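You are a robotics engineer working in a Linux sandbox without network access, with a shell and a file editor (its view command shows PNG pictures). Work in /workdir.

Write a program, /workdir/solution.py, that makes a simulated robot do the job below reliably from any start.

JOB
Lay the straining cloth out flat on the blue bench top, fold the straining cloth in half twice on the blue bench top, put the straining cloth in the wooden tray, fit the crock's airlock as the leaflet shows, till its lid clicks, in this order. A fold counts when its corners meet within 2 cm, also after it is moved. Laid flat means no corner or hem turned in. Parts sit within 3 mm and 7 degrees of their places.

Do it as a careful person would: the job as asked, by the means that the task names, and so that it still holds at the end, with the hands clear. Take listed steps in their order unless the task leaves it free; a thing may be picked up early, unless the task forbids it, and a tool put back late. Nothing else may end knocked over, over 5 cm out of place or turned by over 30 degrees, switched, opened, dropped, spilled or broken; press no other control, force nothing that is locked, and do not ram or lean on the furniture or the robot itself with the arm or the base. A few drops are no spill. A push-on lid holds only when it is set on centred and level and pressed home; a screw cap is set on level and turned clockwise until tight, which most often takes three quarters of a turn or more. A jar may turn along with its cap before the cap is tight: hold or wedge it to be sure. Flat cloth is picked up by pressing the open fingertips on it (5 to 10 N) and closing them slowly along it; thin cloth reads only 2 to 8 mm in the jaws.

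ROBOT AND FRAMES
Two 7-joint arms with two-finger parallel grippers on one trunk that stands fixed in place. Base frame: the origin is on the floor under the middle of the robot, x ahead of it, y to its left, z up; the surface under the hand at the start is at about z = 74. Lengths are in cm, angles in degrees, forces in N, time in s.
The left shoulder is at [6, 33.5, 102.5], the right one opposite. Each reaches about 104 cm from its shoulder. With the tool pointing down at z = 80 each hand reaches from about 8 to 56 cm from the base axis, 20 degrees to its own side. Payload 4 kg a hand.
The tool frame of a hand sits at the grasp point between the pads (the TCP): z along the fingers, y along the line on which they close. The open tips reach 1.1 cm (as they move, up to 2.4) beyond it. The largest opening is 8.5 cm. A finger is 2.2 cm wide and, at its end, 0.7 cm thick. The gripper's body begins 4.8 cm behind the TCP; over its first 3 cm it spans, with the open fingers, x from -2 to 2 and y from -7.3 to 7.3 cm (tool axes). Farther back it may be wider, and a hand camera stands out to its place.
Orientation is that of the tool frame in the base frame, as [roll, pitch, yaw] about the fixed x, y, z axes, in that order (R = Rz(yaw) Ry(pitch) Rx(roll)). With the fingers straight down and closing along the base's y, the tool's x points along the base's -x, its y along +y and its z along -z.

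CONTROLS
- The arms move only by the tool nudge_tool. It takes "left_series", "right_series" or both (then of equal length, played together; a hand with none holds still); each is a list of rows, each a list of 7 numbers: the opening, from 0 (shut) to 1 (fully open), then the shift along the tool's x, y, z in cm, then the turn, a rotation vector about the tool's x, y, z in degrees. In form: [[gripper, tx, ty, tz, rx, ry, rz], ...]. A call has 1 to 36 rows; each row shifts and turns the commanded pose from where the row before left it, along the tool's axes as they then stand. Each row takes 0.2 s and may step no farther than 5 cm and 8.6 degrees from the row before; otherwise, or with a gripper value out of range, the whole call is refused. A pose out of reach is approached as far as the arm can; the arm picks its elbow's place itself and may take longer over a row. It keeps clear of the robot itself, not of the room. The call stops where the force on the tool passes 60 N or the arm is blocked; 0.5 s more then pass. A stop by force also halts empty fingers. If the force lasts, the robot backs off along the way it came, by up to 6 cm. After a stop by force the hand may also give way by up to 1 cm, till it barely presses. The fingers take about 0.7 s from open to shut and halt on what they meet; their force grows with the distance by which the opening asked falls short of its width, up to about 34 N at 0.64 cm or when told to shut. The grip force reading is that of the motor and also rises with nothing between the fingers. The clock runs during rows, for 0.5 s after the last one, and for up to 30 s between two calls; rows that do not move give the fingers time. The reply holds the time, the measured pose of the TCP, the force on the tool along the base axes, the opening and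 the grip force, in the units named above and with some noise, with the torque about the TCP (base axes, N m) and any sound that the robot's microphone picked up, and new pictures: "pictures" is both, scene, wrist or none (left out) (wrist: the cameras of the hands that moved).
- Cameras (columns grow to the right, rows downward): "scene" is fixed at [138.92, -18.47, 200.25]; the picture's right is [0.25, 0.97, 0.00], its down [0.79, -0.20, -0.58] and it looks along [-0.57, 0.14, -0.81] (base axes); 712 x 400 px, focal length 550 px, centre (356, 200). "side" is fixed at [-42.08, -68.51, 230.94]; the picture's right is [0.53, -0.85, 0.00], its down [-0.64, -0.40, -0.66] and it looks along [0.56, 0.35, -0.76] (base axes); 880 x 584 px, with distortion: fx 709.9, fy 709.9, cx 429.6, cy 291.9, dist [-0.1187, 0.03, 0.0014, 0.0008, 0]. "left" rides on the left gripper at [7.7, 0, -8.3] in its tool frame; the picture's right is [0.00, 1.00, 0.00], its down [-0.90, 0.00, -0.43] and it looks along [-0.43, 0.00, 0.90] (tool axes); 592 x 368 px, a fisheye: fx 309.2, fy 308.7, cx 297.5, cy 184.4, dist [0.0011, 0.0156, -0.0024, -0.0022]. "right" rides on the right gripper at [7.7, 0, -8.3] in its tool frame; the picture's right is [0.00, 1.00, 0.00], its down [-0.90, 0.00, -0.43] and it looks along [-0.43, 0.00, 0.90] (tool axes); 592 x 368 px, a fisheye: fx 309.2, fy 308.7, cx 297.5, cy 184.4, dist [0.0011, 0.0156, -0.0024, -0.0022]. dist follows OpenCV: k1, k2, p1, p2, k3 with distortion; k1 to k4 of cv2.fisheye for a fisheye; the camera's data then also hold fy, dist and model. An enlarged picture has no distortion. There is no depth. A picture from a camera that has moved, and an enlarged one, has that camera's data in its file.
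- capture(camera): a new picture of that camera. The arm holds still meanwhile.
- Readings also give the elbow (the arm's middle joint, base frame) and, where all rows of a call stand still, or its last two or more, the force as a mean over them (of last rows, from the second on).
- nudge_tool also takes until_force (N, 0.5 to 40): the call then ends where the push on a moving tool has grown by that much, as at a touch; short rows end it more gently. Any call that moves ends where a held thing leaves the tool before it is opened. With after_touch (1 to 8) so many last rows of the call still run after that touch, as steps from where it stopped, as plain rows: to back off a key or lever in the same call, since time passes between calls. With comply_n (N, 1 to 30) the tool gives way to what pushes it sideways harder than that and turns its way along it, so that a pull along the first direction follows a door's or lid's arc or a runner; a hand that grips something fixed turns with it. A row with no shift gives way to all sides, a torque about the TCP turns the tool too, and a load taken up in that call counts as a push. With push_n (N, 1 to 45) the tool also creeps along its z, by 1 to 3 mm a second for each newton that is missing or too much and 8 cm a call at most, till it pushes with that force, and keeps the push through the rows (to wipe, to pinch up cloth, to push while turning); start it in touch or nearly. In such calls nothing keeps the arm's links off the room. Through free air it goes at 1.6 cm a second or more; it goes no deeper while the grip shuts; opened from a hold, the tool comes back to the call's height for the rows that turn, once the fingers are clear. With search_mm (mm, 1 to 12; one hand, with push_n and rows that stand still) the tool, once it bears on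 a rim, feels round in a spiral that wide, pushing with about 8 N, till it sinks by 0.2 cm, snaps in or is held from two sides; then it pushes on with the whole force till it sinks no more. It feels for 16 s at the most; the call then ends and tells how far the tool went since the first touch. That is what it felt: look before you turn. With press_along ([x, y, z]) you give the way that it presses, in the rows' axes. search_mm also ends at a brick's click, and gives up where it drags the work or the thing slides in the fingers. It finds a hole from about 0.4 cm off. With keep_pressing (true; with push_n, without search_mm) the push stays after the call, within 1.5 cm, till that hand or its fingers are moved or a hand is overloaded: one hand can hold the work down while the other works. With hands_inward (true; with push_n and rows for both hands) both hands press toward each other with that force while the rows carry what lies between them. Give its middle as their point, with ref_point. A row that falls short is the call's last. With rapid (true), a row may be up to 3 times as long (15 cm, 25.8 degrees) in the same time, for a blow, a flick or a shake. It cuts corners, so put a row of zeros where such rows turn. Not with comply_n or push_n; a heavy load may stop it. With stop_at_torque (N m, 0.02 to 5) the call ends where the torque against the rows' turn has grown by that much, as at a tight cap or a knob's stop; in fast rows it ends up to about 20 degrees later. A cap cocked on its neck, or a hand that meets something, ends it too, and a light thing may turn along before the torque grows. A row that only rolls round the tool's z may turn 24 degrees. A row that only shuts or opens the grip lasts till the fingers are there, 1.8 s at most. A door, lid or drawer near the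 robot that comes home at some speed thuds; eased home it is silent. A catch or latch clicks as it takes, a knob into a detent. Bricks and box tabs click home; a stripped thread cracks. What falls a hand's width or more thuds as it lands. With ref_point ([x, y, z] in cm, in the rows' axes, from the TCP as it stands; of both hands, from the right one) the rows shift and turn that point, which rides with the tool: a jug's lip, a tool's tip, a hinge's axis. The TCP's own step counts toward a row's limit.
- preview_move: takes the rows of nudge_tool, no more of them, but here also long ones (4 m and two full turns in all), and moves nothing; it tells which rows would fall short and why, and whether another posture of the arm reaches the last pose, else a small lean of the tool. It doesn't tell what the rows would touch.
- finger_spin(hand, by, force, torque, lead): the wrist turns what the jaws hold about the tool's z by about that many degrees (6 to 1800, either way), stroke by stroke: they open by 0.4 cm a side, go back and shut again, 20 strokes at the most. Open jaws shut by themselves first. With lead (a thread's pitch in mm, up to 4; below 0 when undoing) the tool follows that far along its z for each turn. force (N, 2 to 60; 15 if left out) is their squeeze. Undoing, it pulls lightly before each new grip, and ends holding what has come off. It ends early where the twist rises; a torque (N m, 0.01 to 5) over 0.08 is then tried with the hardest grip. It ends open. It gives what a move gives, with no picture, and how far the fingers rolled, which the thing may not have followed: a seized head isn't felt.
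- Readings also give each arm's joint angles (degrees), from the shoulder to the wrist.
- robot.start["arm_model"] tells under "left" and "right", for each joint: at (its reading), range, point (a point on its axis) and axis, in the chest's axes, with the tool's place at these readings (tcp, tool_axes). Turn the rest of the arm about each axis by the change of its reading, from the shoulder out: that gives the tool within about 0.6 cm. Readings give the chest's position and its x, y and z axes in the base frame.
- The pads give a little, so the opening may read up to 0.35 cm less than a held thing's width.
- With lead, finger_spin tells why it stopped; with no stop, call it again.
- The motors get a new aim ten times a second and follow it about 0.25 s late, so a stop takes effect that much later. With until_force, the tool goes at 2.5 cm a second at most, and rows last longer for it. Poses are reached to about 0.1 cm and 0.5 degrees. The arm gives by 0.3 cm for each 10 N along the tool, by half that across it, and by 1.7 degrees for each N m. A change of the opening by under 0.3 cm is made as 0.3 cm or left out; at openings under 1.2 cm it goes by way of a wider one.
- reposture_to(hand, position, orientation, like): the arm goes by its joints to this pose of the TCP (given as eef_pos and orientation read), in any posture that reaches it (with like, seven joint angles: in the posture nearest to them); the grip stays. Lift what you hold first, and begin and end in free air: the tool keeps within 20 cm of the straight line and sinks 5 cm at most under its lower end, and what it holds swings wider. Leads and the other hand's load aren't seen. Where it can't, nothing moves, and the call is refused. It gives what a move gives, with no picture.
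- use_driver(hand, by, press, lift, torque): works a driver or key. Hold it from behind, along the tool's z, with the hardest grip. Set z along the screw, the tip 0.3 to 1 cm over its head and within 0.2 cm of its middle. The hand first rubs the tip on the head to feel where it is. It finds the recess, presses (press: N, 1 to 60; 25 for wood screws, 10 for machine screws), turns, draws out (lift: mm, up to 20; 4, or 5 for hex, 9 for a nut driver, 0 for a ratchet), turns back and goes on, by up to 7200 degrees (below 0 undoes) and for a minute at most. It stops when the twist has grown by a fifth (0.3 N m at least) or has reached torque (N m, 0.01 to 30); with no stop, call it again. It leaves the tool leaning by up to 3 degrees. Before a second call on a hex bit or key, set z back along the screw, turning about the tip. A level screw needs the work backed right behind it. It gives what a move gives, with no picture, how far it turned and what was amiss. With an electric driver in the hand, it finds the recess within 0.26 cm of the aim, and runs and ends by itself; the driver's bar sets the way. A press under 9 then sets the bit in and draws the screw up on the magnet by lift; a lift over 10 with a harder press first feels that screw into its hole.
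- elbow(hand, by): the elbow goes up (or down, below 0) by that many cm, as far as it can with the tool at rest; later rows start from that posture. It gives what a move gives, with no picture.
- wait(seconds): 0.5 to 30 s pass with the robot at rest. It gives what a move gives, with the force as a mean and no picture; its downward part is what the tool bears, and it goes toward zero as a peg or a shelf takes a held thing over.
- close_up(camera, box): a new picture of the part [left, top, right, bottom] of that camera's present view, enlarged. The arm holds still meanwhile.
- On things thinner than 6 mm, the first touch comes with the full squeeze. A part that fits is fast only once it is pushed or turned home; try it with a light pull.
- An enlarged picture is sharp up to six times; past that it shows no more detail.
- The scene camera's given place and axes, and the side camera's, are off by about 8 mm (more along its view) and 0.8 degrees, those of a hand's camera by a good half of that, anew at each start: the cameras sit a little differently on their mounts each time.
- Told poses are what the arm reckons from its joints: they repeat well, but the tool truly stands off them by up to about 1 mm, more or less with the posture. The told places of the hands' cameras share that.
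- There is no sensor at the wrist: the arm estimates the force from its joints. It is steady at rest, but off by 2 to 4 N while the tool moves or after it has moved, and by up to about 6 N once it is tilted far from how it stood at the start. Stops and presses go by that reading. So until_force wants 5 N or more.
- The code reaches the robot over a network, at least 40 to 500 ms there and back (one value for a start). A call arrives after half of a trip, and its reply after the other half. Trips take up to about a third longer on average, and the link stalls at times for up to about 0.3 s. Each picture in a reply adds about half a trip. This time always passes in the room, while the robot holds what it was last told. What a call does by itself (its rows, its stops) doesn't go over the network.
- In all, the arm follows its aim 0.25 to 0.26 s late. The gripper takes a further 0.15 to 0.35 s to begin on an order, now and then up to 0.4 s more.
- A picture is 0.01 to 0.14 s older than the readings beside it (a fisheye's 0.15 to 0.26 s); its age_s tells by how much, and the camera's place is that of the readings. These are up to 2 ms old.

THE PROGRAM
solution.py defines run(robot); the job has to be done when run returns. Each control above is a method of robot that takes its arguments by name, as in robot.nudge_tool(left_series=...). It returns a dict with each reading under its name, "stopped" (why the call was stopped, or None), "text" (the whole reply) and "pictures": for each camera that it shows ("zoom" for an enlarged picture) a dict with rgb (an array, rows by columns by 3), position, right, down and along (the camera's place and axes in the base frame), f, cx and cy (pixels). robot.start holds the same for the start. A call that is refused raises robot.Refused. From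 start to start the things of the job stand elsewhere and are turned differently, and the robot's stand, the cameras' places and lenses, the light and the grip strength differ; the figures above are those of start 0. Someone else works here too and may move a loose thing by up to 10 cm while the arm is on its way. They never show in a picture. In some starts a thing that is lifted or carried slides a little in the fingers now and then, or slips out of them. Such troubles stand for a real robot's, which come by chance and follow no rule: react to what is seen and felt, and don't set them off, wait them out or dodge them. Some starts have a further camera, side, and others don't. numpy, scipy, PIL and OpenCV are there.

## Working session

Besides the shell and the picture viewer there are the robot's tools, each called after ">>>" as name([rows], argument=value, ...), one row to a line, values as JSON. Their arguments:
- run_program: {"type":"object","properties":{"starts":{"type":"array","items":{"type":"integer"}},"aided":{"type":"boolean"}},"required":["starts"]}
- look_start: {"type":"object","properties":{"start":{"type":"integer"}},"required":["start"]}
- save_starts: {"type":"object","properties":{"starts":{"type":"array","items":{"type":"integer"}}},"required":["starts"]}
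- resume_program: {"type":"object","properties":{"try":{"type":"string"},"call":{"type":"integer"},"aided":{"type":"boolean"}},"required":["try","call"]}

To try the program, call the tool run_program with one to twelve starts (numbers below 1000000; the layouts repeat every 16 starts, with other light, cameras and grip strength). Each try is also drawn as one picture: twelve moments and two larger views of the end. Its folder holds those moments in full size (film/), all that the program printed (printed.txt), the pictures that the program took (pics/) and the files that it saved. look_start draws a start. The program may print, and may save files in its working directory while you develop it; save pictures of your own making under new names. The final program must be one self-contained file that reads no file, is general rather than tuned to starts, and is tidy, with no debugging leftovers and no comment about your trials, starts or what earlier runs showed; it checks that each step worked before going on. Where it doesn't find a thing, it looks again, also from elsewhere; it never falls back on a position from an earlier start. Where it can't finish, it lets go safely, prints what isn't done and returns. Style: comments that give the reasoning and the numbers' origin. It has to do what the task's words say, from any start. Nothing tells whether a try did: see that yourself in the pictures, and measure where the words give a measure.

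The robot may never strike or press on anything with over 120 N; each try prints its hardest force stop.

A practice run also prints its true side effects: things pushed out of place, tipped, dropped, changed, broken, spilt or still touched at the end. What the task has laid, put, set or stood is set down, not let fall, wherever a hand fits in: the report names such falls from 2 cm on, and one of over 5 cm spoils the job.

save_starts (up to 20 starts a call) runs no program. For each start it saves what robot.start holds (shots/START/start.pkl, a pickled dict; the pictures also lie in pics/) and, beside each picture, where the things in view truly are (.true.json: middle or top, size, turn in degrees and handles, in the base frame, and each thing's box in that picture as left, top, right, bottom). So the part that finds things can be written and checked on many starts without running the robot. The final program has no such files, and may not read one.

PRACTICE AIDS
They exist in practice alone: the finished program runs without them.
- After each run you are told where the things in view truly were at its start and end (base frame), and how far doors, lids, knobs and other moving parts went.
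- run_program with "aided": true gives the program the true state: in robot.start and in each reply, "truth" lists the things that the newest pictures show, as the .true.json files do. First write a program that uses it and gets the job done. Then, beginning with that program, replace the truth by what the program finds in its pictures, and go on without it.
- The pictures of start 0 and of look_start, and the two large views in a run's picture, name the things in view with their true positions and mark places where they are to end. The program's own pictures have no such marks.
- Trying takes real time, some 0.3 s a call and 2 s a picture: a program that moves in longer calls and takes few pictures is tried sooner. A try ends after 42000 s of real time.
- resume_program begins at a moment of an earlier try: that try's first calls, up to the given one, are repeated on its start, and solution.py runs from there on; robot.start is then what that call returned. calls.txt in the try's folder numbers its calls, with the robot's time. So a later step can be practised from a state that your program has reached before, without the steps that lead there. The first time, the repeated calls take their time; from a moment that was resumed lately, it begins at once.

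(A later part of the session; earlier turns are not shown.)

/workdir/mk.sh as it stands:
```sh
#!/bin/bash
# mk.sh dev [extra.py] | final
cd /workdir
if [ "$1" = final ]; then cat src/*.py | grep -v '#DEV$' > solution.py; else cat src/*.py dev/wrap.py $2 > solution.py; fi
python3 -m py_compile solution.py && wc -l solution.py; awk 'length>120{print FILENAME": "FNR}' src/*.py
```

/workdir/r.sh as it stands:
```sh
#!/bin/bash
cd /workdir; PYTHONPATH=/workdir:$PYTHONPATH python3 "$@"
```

```bash
cd /workdir; cat src/a_geom.py src/b_arms.py
```

```text
"""Lay the straining cloth flat, fold it twice, put it in the tray, then fit the crock's airlock.

Everything is found with the two hand cameras. Lengths are in cm, angles in degrees, forces in N, all in the
base frame. "Near" and "far" are as the robot sees them.
"""
import math
from collections import namedtuple

import cv2
import numpy as np
from scipy import ndimage as ndi
from scipy.cluster.hierarchy import fcluster, linkage
from scipy.optimize import least_squares, minimize
from scipy.spatial.transform import Rotation as Rot

HANDS = ('left', 'right')
SIDE = {'left': 1, 'right': -1}
AHEAD, LEFT, UP = np.eye(3)

# From the robot's description.
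TOP = 74.0                              # the bench top
OPEN = 8.5                              # largest opening
TIP = 2.4                               # shut fingertips beyond the tool point
FINGER_HALF, FINGER_THICK = 1.1, 0.7
CAMERA = np.array([7.7, 0, -8.3])       # hand camera in the tool frame
CAMERA_TILT = 25.5                      # its axis against the fingers
# From the arm model: the wrist lies 31 cm behind the tool point, and the elbow's range keeps it between 24 and
# 73.5 cm from the shoulder. A few cm are kept in hand at either end.
WRIST, NEAREST, FARTHEST = 31.0, 29.0, 69.0
UPPER_ARM, FOREARM = 42.0, 31.4


class Trouble(Exception):
    """A step did not do what it should."""


# ------------------------------------------------------------------------------------------------ geometry

def unit(v):
    v = np.asarray(v, float)
    return v / (np.linalg.norm(v) + 1e-9)


def distance(a, b):
    return np.linalg.norm(np.asarray(a) - np.asarray(b), axis=-1)


def heading(angle):
    return np.array([math.cos(math.radians(angle)), math.sin(math.radians(angle))])


def angle_of(v):
    return math.degrees(math.atan2(v[1], v[0]))


def wrap(angle, period=360):
    return (angle + period / 2) % period - period / 2


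def across(v):
    """v turned a quarter to the left."""
    return np.array([-v[1], v[0]])


def turned(axis, angle):
    return Rot.from_rotvec(unit(axis) * angle, degrees=True).as_matrix()


def spun(points, angle):
    return np.asarray(points) @ turned(UP, angle)[:2, :2].T


def angle_between(R0, R1):
    return math.degrees(Rot.from_matrix(R0.T @ R1).magnitude())


def grid(reach, step):
    """Offsets that fill a square."""
    line = np.arange(-reach, reach + step / 2, step)
    return np.stack(np.meshgrid(line, line), -1).reshape(-1, 2)


# ---------------------------------------------------------------------------------------------- hand poses

# A waypoint: tool point, tool axes, opening and least number of rows. None keeps what there is.
Way = namedtuple('Way', 'p R gap rows', defaults=(None, None, None, 1))


def shoulder(hand):
    return np.array([6, 33.5 * SIDE[hand], 102.5])


def downward(azimuth=0.0, lean=0.0):
    """Fingers down, the camera toward the azimuth, and the fingers leaning that way too."""
    return turned(UP, azimuth) @ turned(LEFT, -lean) @ np.diag([1.0, -1, -1])


def sideways(hand, dip, roll=0.0, toe=0.0):
    """Fingers toward the other hand, dip below level and toe toward the far side.

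    At roll 0 the pads face up and down and the camera is on the far side; rolling to -180 takes it round
    underneath, the way that the edge of a cloth turns as it is folded away from the robot.
    """
    s = SIDE[hand]
    return turned(UP, s * toe) @ turned(AHEAD, s * (dip - 90)) @ downward(-s * roll)


def swing_and_roll(hand, R):
    """R as a swing of the fingers from straight down and a roll about them, which follows the last joint."""
    axis = np.cross(-UP, R[:, 2])
    swing = unit(axis) * math.degrees(math.atan2(np.linalg.norm(axis), -R[2, 2]))
    azimuth = angle_of(Rot.from_rotvec(-swing, degrees=True).apply(R[:, 0]))
    return np.r_[swing, wrap(-SIDE[hand] * azimuth + 22) - 22]


def from_swing_and_roll(hand, turn):
    return Rot.from_rotvec(turn[:3], degrees=True).as_matrix() @ downward(-SIDE[hand] * turn[3])


def tip_length(gap):
    """The fingers move on a linkage: 2.4 cm beyond the tool point when shut, 1.1 when open."""
    return np.interp(gap, [0, 2.6, 4.24, 6.45, OPEN], [TIP, 2.38, 2.22, 1.79, 1.09])


def tip_at(tip, R, gap=None, rows=1):
    """The waypoint at which the fingers, when shut, end at tip."""
    return Way(np.asarray(tip, float) - TIP * R[:, 2], R, gap, rows)


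def above(xy, height, R, gap=0.0):
    """The waypoint with the middle of the fingertips over xy and their lowest edge so high over the bench."""
    lowest = FINGER_HALF * abs(R[2, 0]) + (gap / 2 + FINGER_THICK) * abs(R[2, 1])
    return Way(np.r_[xy, TOP + height + lowest] - tip_length(gap) * R[:, 2], R, gap)


def touching(xy, height, R, gap=0.0):
    """As above, but with that end of leaning fingertips over xy which touches first."""
    return above(xy + R[:2, 0] * FINGER_HALF * np.clip(R[2, 0] / 0.1, -1, 1), height, R, gap)


def arm_at(hand, way):
    """From the shoulder to the wrist, and how far the upper arm leans from upright with the elbow at its highest."""
    reach = way.p - WRIST * way.R[:, 2] - shoulder(hand)
    span = np.linalg.norm(reach)
    return reach, math.acos(reach[2] / span) - math.acos(min(1, (UPPER_ARM ** 2 + span ** 2 - FOREARM ** 2)
                                                             / (2 * UPPER_ARM * span)))


def elbow_at(hand, way):
    """From the shoulder to the elbow at its highest, and from there to the wrist."""
    reach, lean = arm_at(hand, way)
    upper = UPPER_ARM * (unit(reach * (1, 1, 0)) * math.sin(lean) + UP * math.cos(lean))
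    return upper, reach - upper


def strain(hand, way):
    """By about how many cm the arm would have to stretch or fold too far, or bring the wrist in too near.

    The upper arm has to lean forward by 8 degrees: where it stands upright, the shoulder's joints line up and swing.
    """
    reach, lean = arm_at(hand, way)
    span = np.linalg.norm(reach)
    return max(0.0, span - FARTHEST, NEAREST - span, (math.radians(8) - lean) * UPPER_ARM)


def wrist_at(hand, way):
    """How far the wrist is bent and rolled. Its limits are 117 and 175 degrees."""
    x, y, z = unit(elbow_at(hand, way)[1]) @ way.R
    return math.degrees(math.acos(z)), abs(angle_of((x, y)))


def cramp(hand, way):
    """By how many degrees the wrist comes too near to its limits, or to being straight, where it flips."""
    bend, roll = wrist_at(hand, way)
    return max(0, bend - 100, 18 - bend) + max(0, roll - 140) * min(1, bend / 40)


def dipped(hand, pose, dip):
    """pose(dip), or with the fingers as much steeper as the wrist needs."""
    return min((pose(dip + more) for more in range(0, 31, 3)), key=lambda way: max(110, wrist_at(hand, way)[0]))


def eased(hand, way):
    """The waypoint, moved level toward the shoulder or away from it as far as the arm needs."""
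    inward = unit((shoulder(hand) - way.p + WRIST * way.R[:, 2]) * (1, 1, 0))
    return min((way._replace(p=way.p + inward * k) for k in sorted(range(-10, 25), key=abs)),
               key=lambda each: strain(hand, each))


def within_reach(hand, tip, R, toward=None):
    """R, with the fingers leaned away from the shoulder, or in a given direction, as little as reaches tip."""
    axis = np.cross(np.asarray(tip) - shoulder(hand) if toward is None else toward, UP)
    for lean in range(0, 57, 2):
        leaned = turned(axis, lean) @ R
        if distance(tip - (TIP + WRIST) * leaned[:, 2], shoulder(hand)) < FARTHEST:
            break
    return leaned


def hand_balls(way):
    """Centres and radii of balls that cover fingers, linkage, body, wrist and cameras."""
    gap = way.gap or 0.0
    tip = tip_length(gap)
    finger = [(gap / 2 + 0.3, tip - 0.8, 1.1), (gap / 2 + 0.6, tip - 2.5, 1.3), (gap / 2 + 1.3, tip - 4.5, 1.7),
              (3.6 + gap * 0.2, -5.0, 2.0), (3.6 + gap * 0.2, -7.0, 2.1)]
    balls = np.array([(0, s * y, z, r) for s in (1, -1) for y, z, r in finger]
                     + [(0, 0, -9, 4.0), (0, 0, -13, 4.5), (0, 0, -18, 4.7), (0, 0, -24, 4.7), (0, 0, -30, 5.0),
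                        (8.2, 0, -9.0, 2.6), (5.5, 2.5, -15.5, 2.6), (5.5, -2.5, -15.5, 2.6)])
    return way.p + balls[:, :3] @ way.R.T, balls[:, 3]


def clearance(way, posts):
    """Least gap between a hand and upright cylinders (x, y, radius, top)."""
    centres, radii = hand_balls(way)
    least = 99.0
    for x, y, radius, top in posts:
        beside, over = distance(centres[:, :2], (x, y)) - radius, centres[:, 2] - top
        gaps = np.where((beside > 0) & (over > 0), np.hypot(beside, over), np.maximum(beside, over))
        least = min(least, (gaps - radii).min())
    return least


def arm_balls(hand, way):
    """Those of the hand, and more along the arm: 5 cm, and the 1.5 cm by which the robot keeps clear of itself."""
    (centres, radii), (upper, fore), steps = hand_balls(way), elbow_at(hand, way), np.linspace(0.2, 1, 6)[:, None]
    return np.r_[centres, shoulder(hand) + np.r_[upper * steps, upper + fore * steps[:-1]]], np.r_[radii, [6.5] * 11]


def arms_apart(left, right):
    """Least gap between the arms, each given by its balls."""
    return (distance(left[0][:, None], right[0][None]) - left[1][:, None] - right[1][None]).min()


# -------------------------------------------------------------------------------------------------- motion

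class Arms:
    """Turns waypoints in the base frame into the rows of nudge_tool, and keeps track of what was commanded."""

    # Above the crock and out of the other hand's way.
    REST = {hand: Way(np.array([49.0, 31 * SIDE[hand], 102]), downward(), OPEN) for hand in HANDS}

    def __init__(self, robot):
        self.robot, self.last = robot, robot.start
        self.opening = {hand: min(OPEN, self.gap(hand)) for hand in HANDS}
        self.p, self.R, self.turn = {}, {}, {}
        for hand in HANDS:
            self.aim_from(hand, *self.pose(hand)[:2], roll=self.joints(hand)[6])

    def pose(self, hand):
        R = Rot.from_euler('xyz', self.last[hand + '_orientation'], degrees=True).as_matrix()
        return Way(np.array(self.last[hand + '_eef_pos'], float), R, self.gap(hand))

    def joints(self, hand):
        return np.array(self.last[hand + '_joint angles'], float)

    def gap(self, hand):
        return self.last[hand + '_finger_gap']

    def tip(self, hand):
        return self.p[hand] + TIP * self.R[hand][:, 2]

    def aim_from(self, hand, p, R, roll=None):
        """Take p and R as the commanded pose, with the roll that is nearest to the one so far."""
        turn = swing_and_roll(hand, R)
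        roll = self.turn[hand][3] if roll is None else roll
        turn[3] = roll + wrap(turn[3] - roll)
        self.p[hand], self.R[hand], self.turn[hand] = p, R, turn

    def shifted(self, hand, by, gap=None, rows=1):
        return Way(self.p[hand] + by, None, gap, rows)

    def raised(self, hand, z):
        rise = z - self.p[hand][2]
        return Way(eased(hand, Way(self.p[hand] + rise * UP, self.R[hand])).p) if rise > 0 else None

    def rows_to(self, ways, step):
        """Rows that take each hand straight to its waypoint, all hands arriving together."""
        ends, count = {}, 1
        for hand, way in ways.items():
            p = self.p[hand] if way.p is None else way.p
            turn = self.turn[hand] if way.R is None else swing_and_roll(hand, way.R)
            tenths = [from_swing_and_roll(hand, each) for each in np.linspace(self.turn[hand], turn, 11)]
            angle = 10 * max(map(angle_between, tenths, tenths[1:]))        # a row may turn 8.6 degrees
            count = max(count, way.rows, math.ceil(distance(p, self.p[hand]) / step), math.ceil(angle / 8.3))
            ends[hand] = (p, turn)
        rows = {hand: [] for hand in ways}
        for hand, (p, turn) in ends.items():
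            if ways[hand].gap is not None:
                self.opening[hand] = float(np.clip(ways[hand].gap, 0, OPEN))
            for each in np.linspace(self.turn[hand], turn, count + 1)[1:]:
                R = from_swing_and_roll(hand, each)
                rotation = Rot.from_matrix(self.R[hand].T @ R).as_rotvec(degrees=True)
                row = np.r_[self.opening[hand] / OPEN, self.R[hand].T @ (p - self.p[hand]) / count, rotation]
                rows[hand].append(row.tolist())
                self.R[hand] = R
            self.p[hand], self.turn[hand] = p, turn
        return rows

    def play(self, plan, step=4.8, **options):
        """Play a list of waypoints for each hand. Returns why the move ended early, if it did."""
        rows = {hand: [] for hand in plan}
        for ways in zip(*plan.values()):
            if any(ways):
                for hand, more in self.rows_to({hand: way or Way() for hand, way in zip(plan, ways)}, step).items():
                    rows[hand] += more
        count = len(next(iter(rows.values())))
        if not count:
            return None
        size = math.ceil(count / math.ceil(count / 36))
        for first in range(0, count, size):
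            series = {hand + '_series': rows[hand][first:first + size] for hand in plan}
            self.last = self.robot.nudge_tool(**series, **options)
            stopped = self.last['stopped'] or ('out of reach' if 'out of reach' in self.last['text'] else None)
            if stopped:
                break
        if stopped or 'push_n' in options:
            for hand in plan:
                p, R = self.pose(hand)[:2]
                # Along the tool the arm gives 0.3 cm for 10 N, and the pads a little more.
                give = 0.04 * (R[:, 2] @ self.last[hand + '_contact_force']) if 'push_n' in options else 0.0
                steady = angle_between(R, self.R[hand]) < 3
                self.aim_from(hand, p - give * R[:, 2], self.R[hand] if steady else R,
                              roll=None if steady else self.joints(hand)[6] - 40)
        return stopped

    def go(self, plan, step=4.8, within=0.6):
        """A move through free air, checked against the readings and corrected. Two degrees count as 1 cm."""
        stopped = self.play(plan, step)
        aims = {hand: Way(self.p[hand], self.R[hand]) for hand in plan}
        for attempt in range(4):
            if stopped:
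                raise Trouble('a move was stopped: ' + stopped[:80])
            errors = {hand: max(distance(self.pose(hand).p, aim.p), (angle_between(self.pose(hand).R, aim.R) - 1) / 2)
                      for hand, aim in aims.items()}
            off = [hand for hand in plan if errors[hand] > within]
            if not off:
                return
            if attempt == 3 or attempt and max(errors.values()) > 3:
                break
            if attempt:                                 # the first time, the arm may just be late
                for hand in off:
                    self.aim_from(hand, *self.pose(hand)[:2])
            stopped = self.play({hand: [aims[hand]] for hand in off}, min(step, 3))
        for hand in off:
            self.aim_from(hand, *self.pose(hand)[:2])
        if max(errors.values()) > 1.5:
            raise Trouble('the %s hand did not get where it should' % off[0])

    def lift_elbow(self, hand, beyond):
        """Elbows drift down and out, toward the wall, as the hands turn. The third joint tells how far."""
        if abs(self.joints(hand)[2]) > beyond:
            try:
                self.last = self.robot.elbow(hand=hand, by=30)
            except self.robot.Refused:
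                pass

    def go_warily(self, plan, step=4.8):
        """Where the left arm reaches across, a sinking elbow flips its wrist, so it is lifted at every waypoint."""
        for ways in zip(*plan.values()):
            self.go({hand: [way._replace(rows=5)] for hand, way in zip(plan, ways)}, step, 1.5)
            self.lift_elbow('left', 20)

    def flipped(self, hand):
        """Whether shoulder or wrist have gone over into a posture with less room."""
        q = self.joints(hand)
        return q[1] < 0 or q[5] < 0 or abs(q[2]) > 70

    def rest(self, hands=HANDS):
        """Up and back to the resting place, with the elbow up and the wrist bent down."""
        def way_home(hand):                             # a flipped arm would swing its elbow out on the way
            return [self.raised(hand, 98), None if self.flipped(hand) else self.REST[hand]]

        if self.play({hand: way_home(hand) for hand in hands}):
            for hand in hands:
                self.play({hand: way_home(hand)})
        for hand in hands:
            rest = self.REST[hand]
            if self.flipped(hand) or distance(self.pose(hand).p, rest.p) > 3:
                orientation = Rot.from_matrix(rest.R).as_euler('xyz', degrees=True).tolist()
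                self.last = self.robot.reposture_to(hand=hand, position=rest.p.tolist(), orientation=orientation,
                                                    like=[0, 20, 0, 85, 0, 75, 0])
                self.aim_from(hand, *self.pose(hand)[:2], roll=0)
            self.lift_elbow(hand, 35)

    def squeeze(self, hands):
        """On thin cloth the fingers often halt with a weak grip; easing them and shutting again gives the full one."""
        for _ in range(3):
            weak = [hand for hand in hands if self.last[hand + '_gripper_force'] < 18]
            if weak:
                self.play({hand: [Way(gap=max(0.33, self.gap(hand) + 0.08), rows=3), Way(gap=0, rows=3)]
                           for hand in weak})
```

```bash
cd /workdir; cat src/g_site.py; cat mock2.py
```

```text
# ------------------------------------------------------------------------------------------------ the bench

class Site:
    """The bench and what stands on it, as last seen."""

    def __init__(self, robot):
        self.arms = Arms(robot)
        self.eyes = Eyes(self.arms)
        self.bench = self.tray = self.heap = self.cloth_y = None
        self.things = {}

    def survey(self):
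        """Find everything with both cameras, from further places if the first two don't show it all."""
        eyes = self.eyes
        for count, (x, y, turn) in enumerate([(52, 21, 90), (56, 21, 0), (66, 36, 0), (50, 36, 0), (66, 16, 0)]):
            eyes.aim({hand: eyes.viewpoint(hand, (x, y * SIDE[hand], 122), -turn * SIDE[hand]) for hand in HANDS})
            for hand in HANDS:
                eyes.whole(hand)
            if count == 0:
                continue
            left, right = (eyes.calibrate(hand) for hand in HANDS)
            self.bench = bench = find_bench(left)
            if bench:
                self.tray = next(filter(None, (find_tray(picture, bench) for picture in right[::-1])), None)
                self.things = {}
                self.heap = self.cloth_in(right[-1], (bench.left + bench.right) / 2) or self.heap
            if bench and self.tray and self.heap:
                self.cloth_y = self.heap.centre[1]
                self.things = find_things(left, bench, [(*xy, 1.5, TOP + 4) for xy in self.heap.rim[::20]])
                if len(self.things) == len(LOOKS):
                    break
        if 'crock' not in self.things:
            raise Trouble('bench, tray, cloth and crock are not all to be seen')
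        self.measure_edge()

    def measure_edge(self):
        """The fingers will work 3 mm from the bench's edge, so it is measured from close by."""
        for y in self.cloth_y + np.array([-16, -28, -4]):
            edge = self.bench.edge
            self.eyes.aim({'right': self.eyes.viewpoint('right', (edge + 8, y, TOP + 25), lean=10)})
            picture = self.eyes.enlarged('right', (edge, y, TOP), 10)
            edge = edge_near(picture, edge, y + np.arange(-8, 8.1, 0.5), 2.5)
            if edge is not None:
                self.bench = self.bench._replace(edge=edge)
                return
        raise Trouble("the bench's edge is not to be seen")

    def posts(self):
        return posts_of(self.things) + tray_posts(self.tray)

    def cloth_in(self, picture, y, z=TOP + 0.1):
        """The cloth on the bench around y, if the picture shows it."""
        edge, right, left = self.bench
        plan = Plan(picture, (edge + 21, y), 27, z)
        posts = posts_of(self.things)
        if self.tray:
            posts += tray_posts(self.tray) + [(*self.tray.centre, TRAY_SIDE / 2, TRAY_TOP)]
        xs, ys = np.moveaxis(plan.points, -1, 0)
        leaflet = (xs > edge + LEAFLET - 1) & (ys > (left + right) / 2 + 6)
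        overhang = (xs > edge - 4.5) & (plan.light > 0)     # the floor and the robot's stand are darker than the top
        mask = cloth_mask(plan, ((xs > edge) | overhang) & (ys > right + 0.3) & ~leaflet & ~plan.hidden_by(posts))
        return None if mask is None else Cloth(plan, mask)

    def see_cloth(self):
        """The cloth from above, with the camera turned and set off so that its fingers are out of the way."""
        edge, right, left = self.bench
        places = [self.cloth_y, right + 63, right + 35]
        while places:
            y = places.pop(0)
            self.eyes.aim({'left': Arms.REST['left'],
                           'right': self.eyes.viewpoint('right', (edge + 19, y - 12, TOP + 52), 90)})
            picture = self.eyes.enlarged('right', (edge + 21, y, TOP), 27)
            cloth = self.cloth_in(picture, y)
            if cloth is None:
                continue
            if abs(cloth.rim[:, 1] - y).max() > 26 and abs(cloth.centre[1] - y) > 3 and places:
                places[0] = cloth.centre[1]             # it runs out of the picture
                continue
            # From this height the camera's tilt is worth 3 mm; the bench's edge in the same picture takes it out.
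            covered = cloth.plan.points[cloth.mask & (cloth.plan.points[..., 0] < edge + 2), 1]
            free = [line for line in y + np.arange(-26, 26, 0.5) if not (abs(covered - line) < 1.5).any()]
            seen = edge_near(picture, edge, free, 1.2) if len(free) > 8 else None
            if seen is not None:
                picture.position[0] += edge - seen
            self.cloth_y = cloth.centre[1]
            return self.cloth_in(picture, y, TOP + (0.1 if cloth.open > 0.45 else 0.6)) or cloth
        raise Trouble('the cloth is not to be seen on the bench')

    def see_things(self, skip, gap=OPEN):
        """Find the crock and the small things anew, from two sides."""
        edge, _, left = self.bench
        pictures = []
        for x, y in ((18, -44), (24, -22)):
            self.eyes.aim({'left': self.eyes.viewpoint('left', (edge + x, left + y, 122))._replace(gap=gap)})
            pictures.append(self.eyes.whole('left'))
        things = find_things(pictures, self.bench, skip=skip)
        if 'crock' not in things:
            raise Trouble('the crock is not to be seen')
        self.things = things

    def see_tray(self):
        """Find the tray anew, first where it should be. Returns the picture."""
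        edge, right, _ = self.bench
        for x, y in (self.tray.centre, (edge + 42, right + 25), (edge + 28, right + 45)):
            self.eyes.aim({'left': Arms.REST['left'], 'right': self.eyes.viewpoint('right', (x - 9, y, 122))})
            picture = self.eyes.whole('right')
            tray = find_tray(picture, self.bench)
            if tray:
                self.tray = tray
                return picture
        raise Trouble('the tray is not to be seen')

    def see_cloth_in_tray(self):
        self.see_tray()
        centre, angle, _ = self.tray
        plan = Plan(self.eyes.enlarged('right', np.r_[centre, TRAY_FLOOR], 16), centre, 16, TRAY_FLOOR + 0.6)
        mask = cloth_mask(plan, abs(spun(plan.points - centre, -angle)).max(2) < TRAY_SIDE / 2)
        return None if mask is None else Cloth(plan, mask)

    def move_tray(self, centre, angle, avoid=None):
        """Slide the tray by its left wall, taking hold away from the points to avoid. Returns a picture of it."""
        arms = self.arms
        for _ in range(4):
            picture = self.see_tray()
            tray = self.tray
            if distance(tray.centre, centre) < 2.5 and abs(tray.angle - angle) < 8:
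                return picture

            def wall(along, centre=tray.centre, angle=tray.angle):
                return centre + spun((along, (tray.size[1] - TRAY_WALL) / 2), angle)

            along = -6 if avoid is None else max((-6, -9, -3, 0),
                                                 key=lambda along: min(3.5, distance(avoid, wall(along)).min()))
            start, end = wall(along), wall(along, centre, angle)
            lean = min(range(0, 41, 2), key=lambda lean: sum(strain('right', above(xy, 1.6, downward(turn, lean)))
                                                             for xy, turn in ((start, tray.angle), (end, angle))))
            R = downward(tray.angle, lean)
            arms.go({'right': [eased('right', above(start, 20, R, 3.4)), above(start, 5, R, 3.4)]})
            if not arms.play({'right': [above(start, 1.6, R, 3.4)]}, 0.5, until_force=10):
                arms.play({'right': [Way(gap=0), Way()]})
            if abs(arms.gap('right') - TRAY_WALL) < 0.5:
                ways = [above(wall(along, tray.centre + (centre - tray.centre) * k, turn), 1.75, downward(turn, lean))
                        for k, turn in zip(np.linspace(0, 1, 5), np.linspace(tray.angle, angle, 5))]
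                if not arms.play({'right': ways + [above(end, 1.6, ways[-1].R)]}, 2.2):
                    self.tray = tray._replace(centre=np.array(centre), angle=angle)
            arms.play({'right': [Way(gap=3.0), Way(), arms.raised('right', TOP + 10)]}, 3)
        raise Trouble('the tray could not be moved')


import sys,pickle,json,types,collections
from dv import *
import kin,t4,builtins
import dv; G=dv.__dict__
G["peek"]=G["force_restart"]=G["note"]=G["wrists"]=G["_cloth"]=lambda *a:None; G["corner_near"]=lambda p,g,*a:g
NAMES={'crock':'cider crock','ring':'green neck ring','lid':'red airlock lid','block':'drilled block','bung':'rubber bung','cup':'airlock cup','float':'yellow float'}
LIM=np.array([175,126,175,141,175,117,175])
def where():
    f=sys._getframe(2); n=[]
    while f and f.f_code.co_name!='run':
        if f.f_code.co_name not in('play','go','go_warily','aim','<lambda>','g'): n.append(f.f_code.co_name)
        f=f.f_back
    return n[0] if n else 'run'
class Mock:
    class Refused(Exception): pass
    def __init__(s,i):
        s.T=pickle.load(open('/tmp/layouts.pkl','rb'))[i]; s.start=pickle.load(open('shots/%d/start.pkl'%i,'rb')); s.st=dict(s.start,stopped=None,text='snap'); s.bad=collections.defaultdict(float); s.times=collections.defaultdict(float)
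        s.q={h:np.array(s.start[h+'_joint angles']) for h in HANDS}; tb=s.T['blue bench top_top']['top']; s.bench=Bench(tb[0]-34.8,tb[1]-62.8,tb[1]+62.8)
        s.things={n:np.array(s.T[m]['centre'][:2]) for n,m in NAMES.items()}; s.solid=0.3; s.site=None; s.name=None; s.lane=0; s.lanes=[]
    def flag(s,k,v):
        if v>0: s.bad[k]=max(s.bad[k],round(float(v),1))
    def nudge_tool(s,**k):
        json.dumps(k); w=where(); hs=[h for h in HANDS if h+'_series' in k]; n=len(k[hs[0]+'_series']); assert 0<n<=36
        if w=='insert' and 'until_force' in k: pass
        cur={h:Way(np.array(s.st[h+'_eef_pos']),Rot.from_euler('xyz',s.st[h+'_orientation'],degrees=True).as_matrix(),s.st[h+'_finger_gap']) for h in HANDS}
        s.st['stopped']=None
        if w=='pinch_pass' and 'until_force' in k: n=max(1,n-3); s.st['stopped']='touch'
        for j in range(n):
            for h in hs:
                r=k[h+'_series'][j]; assert 0<=r[0]<=1 and np.linalg.norm(r[1:4])<=5 and np.linalg.norm(r[4:])<=8.6,r
                c=cur[h]; cur[h]=c=Way(c.p+c.R@r[1:4],c.R@Rot.from_rotvec(r[4:],degrees=True).as_matrix(),r[0]*8.5)
                q0=s.q[h]; s.q[h]=t4.ik(h,q0,c.p,c.R); e=distance(kin.fk(h,s.q[h])[0],c.p)*3
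                s.flag((w,h,'ik'),e-1); s.flag((w,h,'jump'),abs(s.q[h]-q0).max()-45)
                for a in range(7): s.flag((w,h,'j%d'%(a+1)),abs(s.q[h][a])-LIM[a])
                if s.site and s.site.tray and w not in('insert','seat_home','push'):
                    s.flag((w,h,'things'),0.7-clearance(c,posts_of({a:b for a,b in s.site.things.items() if a!=s.name})))
                    if os.environ.get('G') and clearance(c,posts_of({a:b for a,b in s.site.things.items() if a!=s.name}))<0.7:
                        C,r=hand_balls(c); gs=[(min(clearance(c,posts_of({a:b})) for _ in [0]),a) for a,b in s.site.things.items() if a!=s.name]; g,a=min(gs)
                        builtins.print('%.0f'%s.st['time'],w,h,j,n,a,round(g,1),'thing',(s.site.things[a]-(s.bench.edge,s.bench.left-62.8)).round(1),'tip',(c.p+2.4*c.R[:,2]-(s.bench.edge,s.bench.left-62.8,74)).round(1),'z',c.R[:,2].round(2))
                    if w!='move_tray': s.flag((w,h,'tray'),0.2-clearance(c,tray_posts(s.site.tray)))
                    if os.environ.get('T') and w!='move_tray' and clearance(c,tray_posts(s.site.tray))<0.2:
                        C,r=hand_balls(c); Pp=np.array(tray_posts(s.site.tray)); d=np.hypot(np.maximum(0,distance(C[:,None,:2],Pp[None,:,:2])-1.2),np.maximum(0,C[:,None,2]-TRAY_TOP))-r[:,None]; b=d.min(1).argmin()
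                        builtins.print(w,h,'ball',b,(C[b]-np.r_[s.site.tray.centre,TRAY_TOP]).round(1),r[b],d.min().round(1))
                C,r=hand_balls(c); C,r=C[[3,4,8,9]+list(range(10,18))],r[[3,4,8,9]+list(range(10,18))]
                dx,dz=s.bench.edge-C[:,0],C[:,2]-TOP
                s.flag((w,h,'bench'),0.1-(np.where((dx>0)&(dz>0),np.hypot(dx,dz),np.maximum(dx,dz))-r).min())
                gg=np.where((dx>0)&(dz>0),np.hypot(dx,dz),np.maximum(dx,dz))-r
                if os.environ.get('B') and gg.min()<0.1: builtins.print(w,h,j,n,'ball',gg.argmin(),gg.min().round(1),(c.p+2.4*c.R[:,2]-(s.bench.edge,0,74)).round(1),(C[gg.argmin()]-(s.bench.edge,0,74)).round(1))
                P=kin.fk(h,s.q[h])[2]; s.flag((w,h,'wall'),P[3:,1].max()+3-s.bench.left)
                s.flag((w,h,'trunk'),16-np.hypot(*P[5,:2]))
            s.flag((w,'hands'),1-arms_apart(arm_balls('left',cur['left']),arm_balls('right',cur['right'])))
        for h in hs:
            s.st[h+'_eef_pos']=list(cur[h].p); s.st[h+'_orientation']=list(Rot.from_matrix(cur[h].R).as_euler('xyz',degrees=True)); s.st[h+'_joint angles']=list(s.q[h])
            solid={'move_tray':0.75}.get(w,0.3) if s.name is None else width_of(PARTS[s.name])
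            s.st[h+'_finger_gap']=max(solid,cur[h].gap); s.st[h+'_gripper_force']=22
        if os.environ.get('V'): builtins.print('%-16s'%w,*['%s %s p%s ey%.0f'%(h[0],s.q[h].round().astype(int).tolist(),cur[h].p.round().astype(int).tolist(),kin.fk(h,s.q[h])[2][3,1]) for h in hs])
        dt=n*0.2+0.75; s.st['time']+=dt; s.times[w]+=dt; assert s.st['time']<1900,s.out[:5]; return dict(s.st)
    def reposture_to(s,hand,position,orientation,like):
        s.flag(('reposture',hand,str(s.q[hand].round())),1); s.q[hand]=kin.ik(hand,like,np.array(position),downward(),40)[0]
        s.st[hand+'_eef_pos']=position; s.st[hand+'_orientation']=orientation; s.st[hand+'_joint angles']=list(s.q[hand]); return dict(s.st)
    def elbow(s,hand,by):
        s.q[hand]=t4.elbow_up(hand,s.q[hand]); s.st[hand+'_joint angles']=list(s.q[hand]); s.st['time']+=2; s.times['elbow']+=2; return dict(s.st)
    def capture(s,camera): s.st['time']+=0.6; return s.start
    def close_up(s,camera,box): s.st['time']+=0.6; return {'pictures':{'zoom':s.start['pictures'][camera]}}
class FakeCloth:
    def __init__(s,centre,size,angle=0,open=1,gaps=(0,0,0,0)):
        s.centre=np.array(centre,float); s.size=np.array(size,float); s.angle=angle; s.open=open; s.gaps=np.array(gaps,float); s.mask=np.zeros((2,2),bool); s.points=np.zeros((2,2,2)); s.plan=s
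        s.corners=s.centre+spun(np.array([(-1,1),(-1,-1),(1,-1),(1,1)])*s.size/2,angle)
        s.rim=np.concatenate([np.linspace(s.corners[k-1],s.corners[k],100) for k in range(4)])
    def at(s,m,p): return (abs(spun(p-s.centre,-s.angle))<s.size/2).all(-1)*1.0
    def outline(s,sizes):
        c=s.corners.copy(); tips=np.array([p+unit(s.centre-p)*g for p,g in zip(c,s.gaps)]); return Outline(c,s.angle,s.size,tips,s.gaps,0)
    def front(s,depth): return s.outline(0)
    def hem_ends(s): return [(s.centre+(3,8),np.array([0,1.])),(s.centre+(-2,-8),np.array([0,-1.]))]
def trial(i,deep):
    M=Mock(i); b=M.bench; e=b.edge; t=M.T['wooden tray_top']; tray=Tray(np.array(t['top'][:2]),wrap(t['yaw'],90),np.array([26.5,26.5]))
    heap=FakeCloth(M.T['straining cloth']['centre'][:2],(17,19),0,0.24)
    G['find_bench']=lambda p:b; G['find_tray']=lambda p,_:M.site.tray if M.site else tray; G['edge_near']=lambda *a:e
    G['find_things']=lambda p,b,known=(),skip=():{a:c for a,c in M.things.items() if a not in skip}
    Eyes.calibrate=lambda s,h:s.plain[h][1:]
    Site.cloth_in=lambda s,*a:(setattr(M,'site',s),M.cloth)[1]; M.cloth=heap
    D,W=(LENGTH,WIDTH) if deep else (WIDTH,LENGTH)
    def seq(lane):
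        yield FakeCloth((e+22,lane),(D,W),10,0.6,(9,2,4,12))
        yield FakeCloth((e+22,lane),(W,D),-5,0.7,(2,9,12,4))
        yield FakeCloth((e+22,lane),(D,W),-5,0.8,(3,3,9,9))
        yield FakeCloth((e+22,lane),(D,W),4,0.9,(1,1,3,3))
        yield FakeCloth((e+D/2+1.5,lane),(D,W),0,1,(1.3,1.3,1.3,1.3))
        yield FakeCloth((e+D/2+1.5,lane),(D,W))
    def hook(name,after,before=None):
        f=getattr(ClothWork,name+'0',getattr(ClothWork,name)); setattr(ClothWork,name+'0',f)
        def g(s,*a,**k):
            r=f(s,*a,**k); after(s,r,*a); return r
        g.__name__=name; setattr(ClothWork,name,g)
    def chosen(s,r,*a):
        M.lanes.append('%d/%d'%(round(s.lane-b.left+62.8),s.dip)); M.lane=s.lane
        if not hasattr(M,'seq'): M.seq=seq(s.lane)
    def nxt(s,r,*a): M.cloth=next(M.seq)
    def slid(s,r,spots,pivot,target,turn):
        c=M.cloth; size,ang=c.size,c.angle+turn
        if abs(ang)>45: size,ang=size[::-1],wrap(ang,90)
        M.cloth=FakeCloth(target+spun(c.centre-pivot,turn),size,ang,c.open,c.gaps)
    def let(s,r,*a):
        if sys._getframe(2).f_code.co_name=='fold':
            c=M.cloth; M.cloth=FakeCloth(c.centre-(PULL,0)+spun((c.size[0]/4,0),c.angle),c.size*(0.5,1),c.angle)
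    hook('turn_back',lambda s,r,o,k:k==3 and nxt(s,r)); hook('choose_lane',chosen); hook('pinch_pass',nxt); hook('face_pass',nxt); hook('slide',slid); hook('let_go_of_faces',let)
    def in_tray(s):
        s.see_tray(); M.ins=getattr(M,'ins',0)+1
        return FakeCloth(s.tray.centre,(D/2,W/2),0,0.25,[3*bool(os.environ.get('OUT') and M.ins==1)]*4)
    Site.see_cloth_in_tray=in_tray
    if os.environ.get('OUT'):
        def again(s,r,*a):
            M.cloth=FakeCloth((e+D/2+1.5,s.lane),(D,W)); assert M.st['time']<1100
        hook('reshuffle',again)
    def locate(s,guess,edges,reach,rise=0,axis=UP,**k):
        s.eyes.enlarged('left',guess,4); return Circle(guess,axis,0.2 if guess[2]<82 and abs(M.axes[M.name][2])<0.5 else 0.9)
    Airlock.locate=locate
    rng=np.random.default_rng(i); M.axes={n:UP for n in PARTS}
    if M.T['airlock cup']['tilt']>45: M.axes['cup']=np.r_[heading(-6) if i==2 else unit(M.things['float']-M.things['cup']),0]
    if os.environ.get('FALL'):
        for n in ('bung','cup','float','lid'): M.axes[n]=np.r_[heading(rng.uniform(0,360)),0]
    G['lying']=lambda plan,name:(np.r_[M.things[name],plan.z],M.axes[name]*(1 if name in('cup','bung') else rng.choice([-1,1])))
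    G['upside_down']=lambda p,c,name:M.axes[name][2]<-0.5
    t0=getattr(Airlock,'t0',Airlock.shift_part); Airlock.t0=t0
    def g(s,name,middle,axis,R0,xy,R1):
        r=t0(s,name,middle,axis,R0,xy,R1); M.axes[name]=R1@R0.T@M.axes[name]; M.things[name]=xy; return r
    Airlock.shift_part=g
    l0=getattr(Airlock,'l0',Airlock.lying_cup_grip); Airlock.l0=l0
    def g(s,*a):
        r=l0(s,*a); M.out.append(('cup cost',round(r[0],1))); return r
    Airlock.lying_cup_grip=g
    f0=getattr(Airlock,'f0',Airlock.fit); Airlock.f0=f0
    def fit(s,name): M.name=name; f0(s,name)
    Airlock.fit=fit
    G['print']=lambda *a,**k:M.out.append(a); M.out=[]
    if os.environ.get('NOCLOTH'): G['put_cloth_away']=lambda *a:None
    run(M)
    import builtins
    builtins.print(i,'edge %.1f yb %.0f lane %.0f t %.0f'%(e,b.left-62.8,M.lane-b.left+62.8,M.st['time']),M.lanes[-5:],[o for o in M.out if o[0] not in('lane','sunk','MISSES','SIDES','FRONT','FAR')][:3],'\n    ',' '.join('%s=%s'%('.'.join(k),v) for k,v in M.bad.items()),flush=True)
    return M
if __name__=='__main__':
    from multiprocessing import Pool
    def one(a): 
        M=trial(*a); return dict(M.times)
    with Pool(os.cpu_count()) as p: r=p.map(one,[(i,int(sys.argv[1])) for i in (map(int,sys.argv[2:]) if sys.argv[2:] else range(15))])
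    print({k:round(v) for k,v in r[0].items()})
```

```bash
cd /workdir; (time OUT=1 OMP_NUM_THREADS=1 ./r.sh mock2.py 0) 2>&1 | cut -c1-700 | tail -40
```

```text
2 edge 37.2 yb -5 lane -13 t 1035 ['-22/50', '-13/50', '-13/50', '-13/50', '-13/50'] [('Starting over with the cloth:', Trouble('the cloth does not lie folded in the tray')), ('cup cost', 0.3), ('Done.',)] 
     pinch.hands=0.4 let_go.right.tray=0.9 let_go_of_faces.right.tray=0.8 pat.left.tray=0.4
0 edge 37.2 yb -10 lane -7 t 1022 ['-17/50', '-7/50', '-7/50', '-7/50', '-7/50'] [('Starting over with the cloth:', Trouble('the cloth does not lie folded in the tray')), ('Done.',)] 
     pinch.hands=1.6 let_go_of_faces.right.tray=0.8 pat.left.tray=0.3
1 edge 32.2 yb 0 lane -12 t 1020 ['-20/50', '-11/50', '-11/50', '-12/50', '-12/50'] [('Starting over with the cloth:', Trouble('the cloth does not lie folded in the tray')), ('Done.',)] 
     reposture.left.[132. -37. 103.  76.  12.  84.  67.]=1.0 let_go.right.tray=1.7 pinch.hands=1.8 pinch_pass.right.tray=0.2 take_corners.left.j4=0.9 fold.left.j4=1.3 let_go_of_faces.right.tray=1.0 pat.left.tray=0.1
3 edge 37.2 yb -5 lane -9 t 1024 ['-18/50', '-8/50', '-8/50', '-9/50', '-9/50'] [('Starting over with the cloth:', Trouble('the cloth does not lie folded in the tray')), ('Done.',)] 
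     pinch.hands=0.3 let_go.right.tray=0.2 let_go_of_faces.right.tray=0.9 lay_down.hands=0.7 pat.left.tray=0.3
6 edge 32.2 yb 0 lane -15 t 1019 ['-23/50', '-13/50', '-13/50', '-15/50', '-15/50'] [('Starting over with the cloth:', Trouble('the cloth does not lie folded in the tray')), ('Done.',)] 
     let_go.right.tray=1.7 pinch.hands=1.8 pinch_pass.right.tray=0.2 take_corners.left.j4=0.1 let_go_of_faces.right.tray=1.0 pat.left.tray=0.2
4 edge 37.2 yb 0 lane -14 t 1020 ['-23/50', '-14/50', '-14/50', '-14/50', '-14/50'] [('Starting over with the cloth:', Trouble('the cloth does not lie folded in the tray')), ('Done.',)] 
     pinch.hands=0.3 let_go.right.tray=0.9 let_go_of_faces.right.tray=0.9 lay_down.hands=0.7 pat.left.tray=0.3
7 edge 42.2 yb 5 lane -7 t 1021 ['-13/50', '-7/50', '-7/50', '-7/50', '-7/50'] [('Starting over with the cloth:', Trouble('the cloth does not lie folded in the tray')), ('cup cost', 0.3), ('Done.',)] 
     let_go_of_faces.right.tray=0.6 pat.left.tray=0.2 grip.left.things=0.2
5 edge 37.2 yb 0 lane -13 t 1019 ['-22/50', '-12/50', '-12/50', '-13/50', '-13/50'] [('Starting over with the cloth:', Trouble('the cloth does not lie folded in the tray')), ('Done.',)] 
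     pinch.hands=2.2 let_go.right.tray=1.5 let_go_of_faces.right.tray=0.9 lay_down.hands=0.0 pat.left.tray=0.3
8 edge 37.2 yb -10 lane -9 t 1025 ['-19/50', '-8/50', '-8/50', '-9/50', '-9/50'] [('Starting over with the cloth:', Trouble('the cloth does not lie folded in the tray')), ('Done.',)] 
     pinch.hands=2.5 let_go_of_faces.right.tray=0.8 pat.left.tray=0.4
10 edge 37.2 yb 0 lane -9 t 1023 ['-19/50', '-8/50', '-8/50', '-9/50', '-9/50'] [('Starting over with the cloth:', Trouble('the cloth does not lie folded in the tray')), ('Done.',)] 
     survey.left.wall=0.0 let_go_of_faces.right.tray=0.9 pat.left.tray=0.2
9 edge 37.2 yb -10 lane -7 t 1023 ['-15/50', '-7/50', '-7/50', '-7/50', '-7/50'] [('Starting over with the cloth:', Trouble('the cloth does not lie folded in the tray')), ('Done.',)] 
     pinch.hands=1.9 let_go_of_faces.right.tray=0.8 pat.left.tray=0.3
11 edge 32.2 yb -15 lane -11 t 1022 ['-20/50', '-12/50', '-12/50', '-11/50', '-11/50'] [('Starting over with the cloth:', Trouble('the cloth does not lie folded in the tray')), ('Done.',)] 
     pinch_pass.right.tray=0.0 let_go.right.tray=1.6 see_cloth.hands=0.4 let_go_of_faces.right.tray=1.0 pat.left.tray=0.4
12 edge 42.2 yb -10 lane -8 t 1024 ['-17/50', '-7/50', '-7/50', '-8/50', '-8/50'] [('Starting over with the cloth:', Trouble('the cloth does not lie folded in the tray')), ('Done.',)] 
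     let_go_of_faces.right.tray=0.5 pat.left.tray=0.5
14 edge 42.2 yb -5 lane -19 t 1021 ['-22/66', '-18/50', '-18/50', '-19/50', '-19/50'] [('Starting over with the cloth:', Trouble('the cloth does not lie folded in the tray')), ('Done.',)] 
     pinch.hands=2.4 let_go.right.tray=1.0 slide.hands=0.4 see_cloth.hands=0.2 let_go_of_faces.right.tray=0.4 pat.left.tray=0.6
13 edge 32.2 yb -5 lane -14 t 1021 ['-23/50', '-14/50', '-14/50', '-14/50', '-14/50'] [('Starting over with the cloth:', Trouble('the cloth does not lie folded in the tray')), ('Done.',)] 
     let_go.right.tray=1.0 pinch.hands=1.1 let_go_of_faces.right.tray=1.0 pat.left.tray=0.2
{'survey': 7, 'measure_edge': 2, 'see_tray': 31, 'move_tray': 64, 'see_cloth': 86, 'pinch': 56, 'pinch_pass': 58, 'let_go': 11, 'slide': 136, 'take_corners': 101, 'elbow': 42, 'draw_by_faces': 46, 'let_go_of_faces': 40, 'rest': 44, 'turn_back': 51, 'fold': 55, 'reshuffle': 1, 'lay_down': 12, 'pat': 17, 'see_things': 4, 'come_over': 18, 'grip': 24, 'fit': 16, 'sight': 6, 'insert': 24, 'seat_home': 16, 'push': 11, 'run': 2}

real	6m39.365s
user	12m28.690s
sys	0m0.219s
```

```bash
cd /workdir; T=1 OUT=1 OMP_NUM_THREADS=1 ./r.sh mock2.py 1 14 2>&1 | grep -v '^  ' | sort | uniq -c | sort -k2,3 | awk '{print}' | grep left | head -40
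```

```text
      2 draw_by_faces left ball 15 [-3. 15.  2.] 2.6 -0.7
      2 draw_by_faces left ball 15 [-4. 15.  2.] 2.6 -0.0
      2 let_go_of_faces left ball 15 [-3. 15.  2.] 2.6 -0.2
     10 let_go_of_faces left ball 15 [-3. 15.  2.] 2.6 -0.7
     11 pat left ball 7 [ 7. 11.  2.] 1.7 -0.2
```

```bash
cd /workdir; sed -i "s|            s.flag((w,'hands'),1-arms_apart(arm_balls('left',cur\['left'\]),arm_balls('right',cur\['right'\])))|&\n            if os.environ.get('H') and arms_apart(arm_balls('left',cur['left']),arm_balls('right',cur['right']))<0: builtins.print('%.0f'%s.st['time'],w,hs,j,n,cur['left'].p.round(),cur['right'].p.round(),round(arms_apart(arm_balls('left',cur['left']),arm_balls('right',cur['right'])),1))|" mock2.py; H=1 OUT=1 OMP_NUM_THREADS=1 timeout 200 ./r.sh mock2.py 0 8 14 2>&1 | cut -c1-200 | head -50
```

```text
70 pinch ['left', 'right'] 15 19 [ 47. -44.  98.] [ 76. -40.  98.] -1.5
70 pinch ['left', 'right'] 16 19 [ 47. -44.  94.] [ 76. -40.  94.] -1.0
8 edge 37.2 yb -10 lane -9 t 1025 ['-19/50', '-8/50', '-8/50', '-9/50', '-9/50'] [('Starting over with the cloth:', Trouble('the cloth does not lie folded in the tray')), ('Done.',)] 
     pinch.hands=2.5 let_go_of_faces.right.tray=0.8 pat.left.tray=0.4
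69 pinch ['left', 'right'] 15 19 [ 52. -43.  98.] [ 81. -38.  98.] -1.4
69 pinch ['left', 'right'] 16 19 [ 52. -43.  94.] [ 81. -38.  94.] -0.4
69 pinch ['left', 'right'] 17 19 [ 52. -43.  90.] [ 81. -39.  90.] -0.0
14 edge 42.2 yb -5 lane -19 t 1021 ['-22/66', '-18/50', '-18/50', '-19/50', '-19/50'] [('Starting over with the cloth:', Trouble('the cloth does not lie folded in the tray')), ('Done.',)] 
     pinch.hands=2.4 let_go.right.tray=1.0 slide.hands=0.4 see_cloth.hands=0.2 let_go_of_faces.right.tray=0.4 pat.left.tray=0.6
{'survey': 7, 'measure_edge': 2, 'see_tray': 31, 'move_tray': 63, 'see_cloth': 87, 'pinch': 56, 'pinch_pass': 58, 'let_go': 11, 'slide': 136, 'take_corners': 101, 'elbow': 42, 'draw_by_faces': 46, 'le
```

```bash
cd /workdir; ./mk.sh dev; rm -rf src_022; cp -r src src_022; tail -3 solution.py
```

```text
2167 solution.py
PEEK = DO_CLOTH = True

CLOTH_CAP, CAP = 700, 900
```

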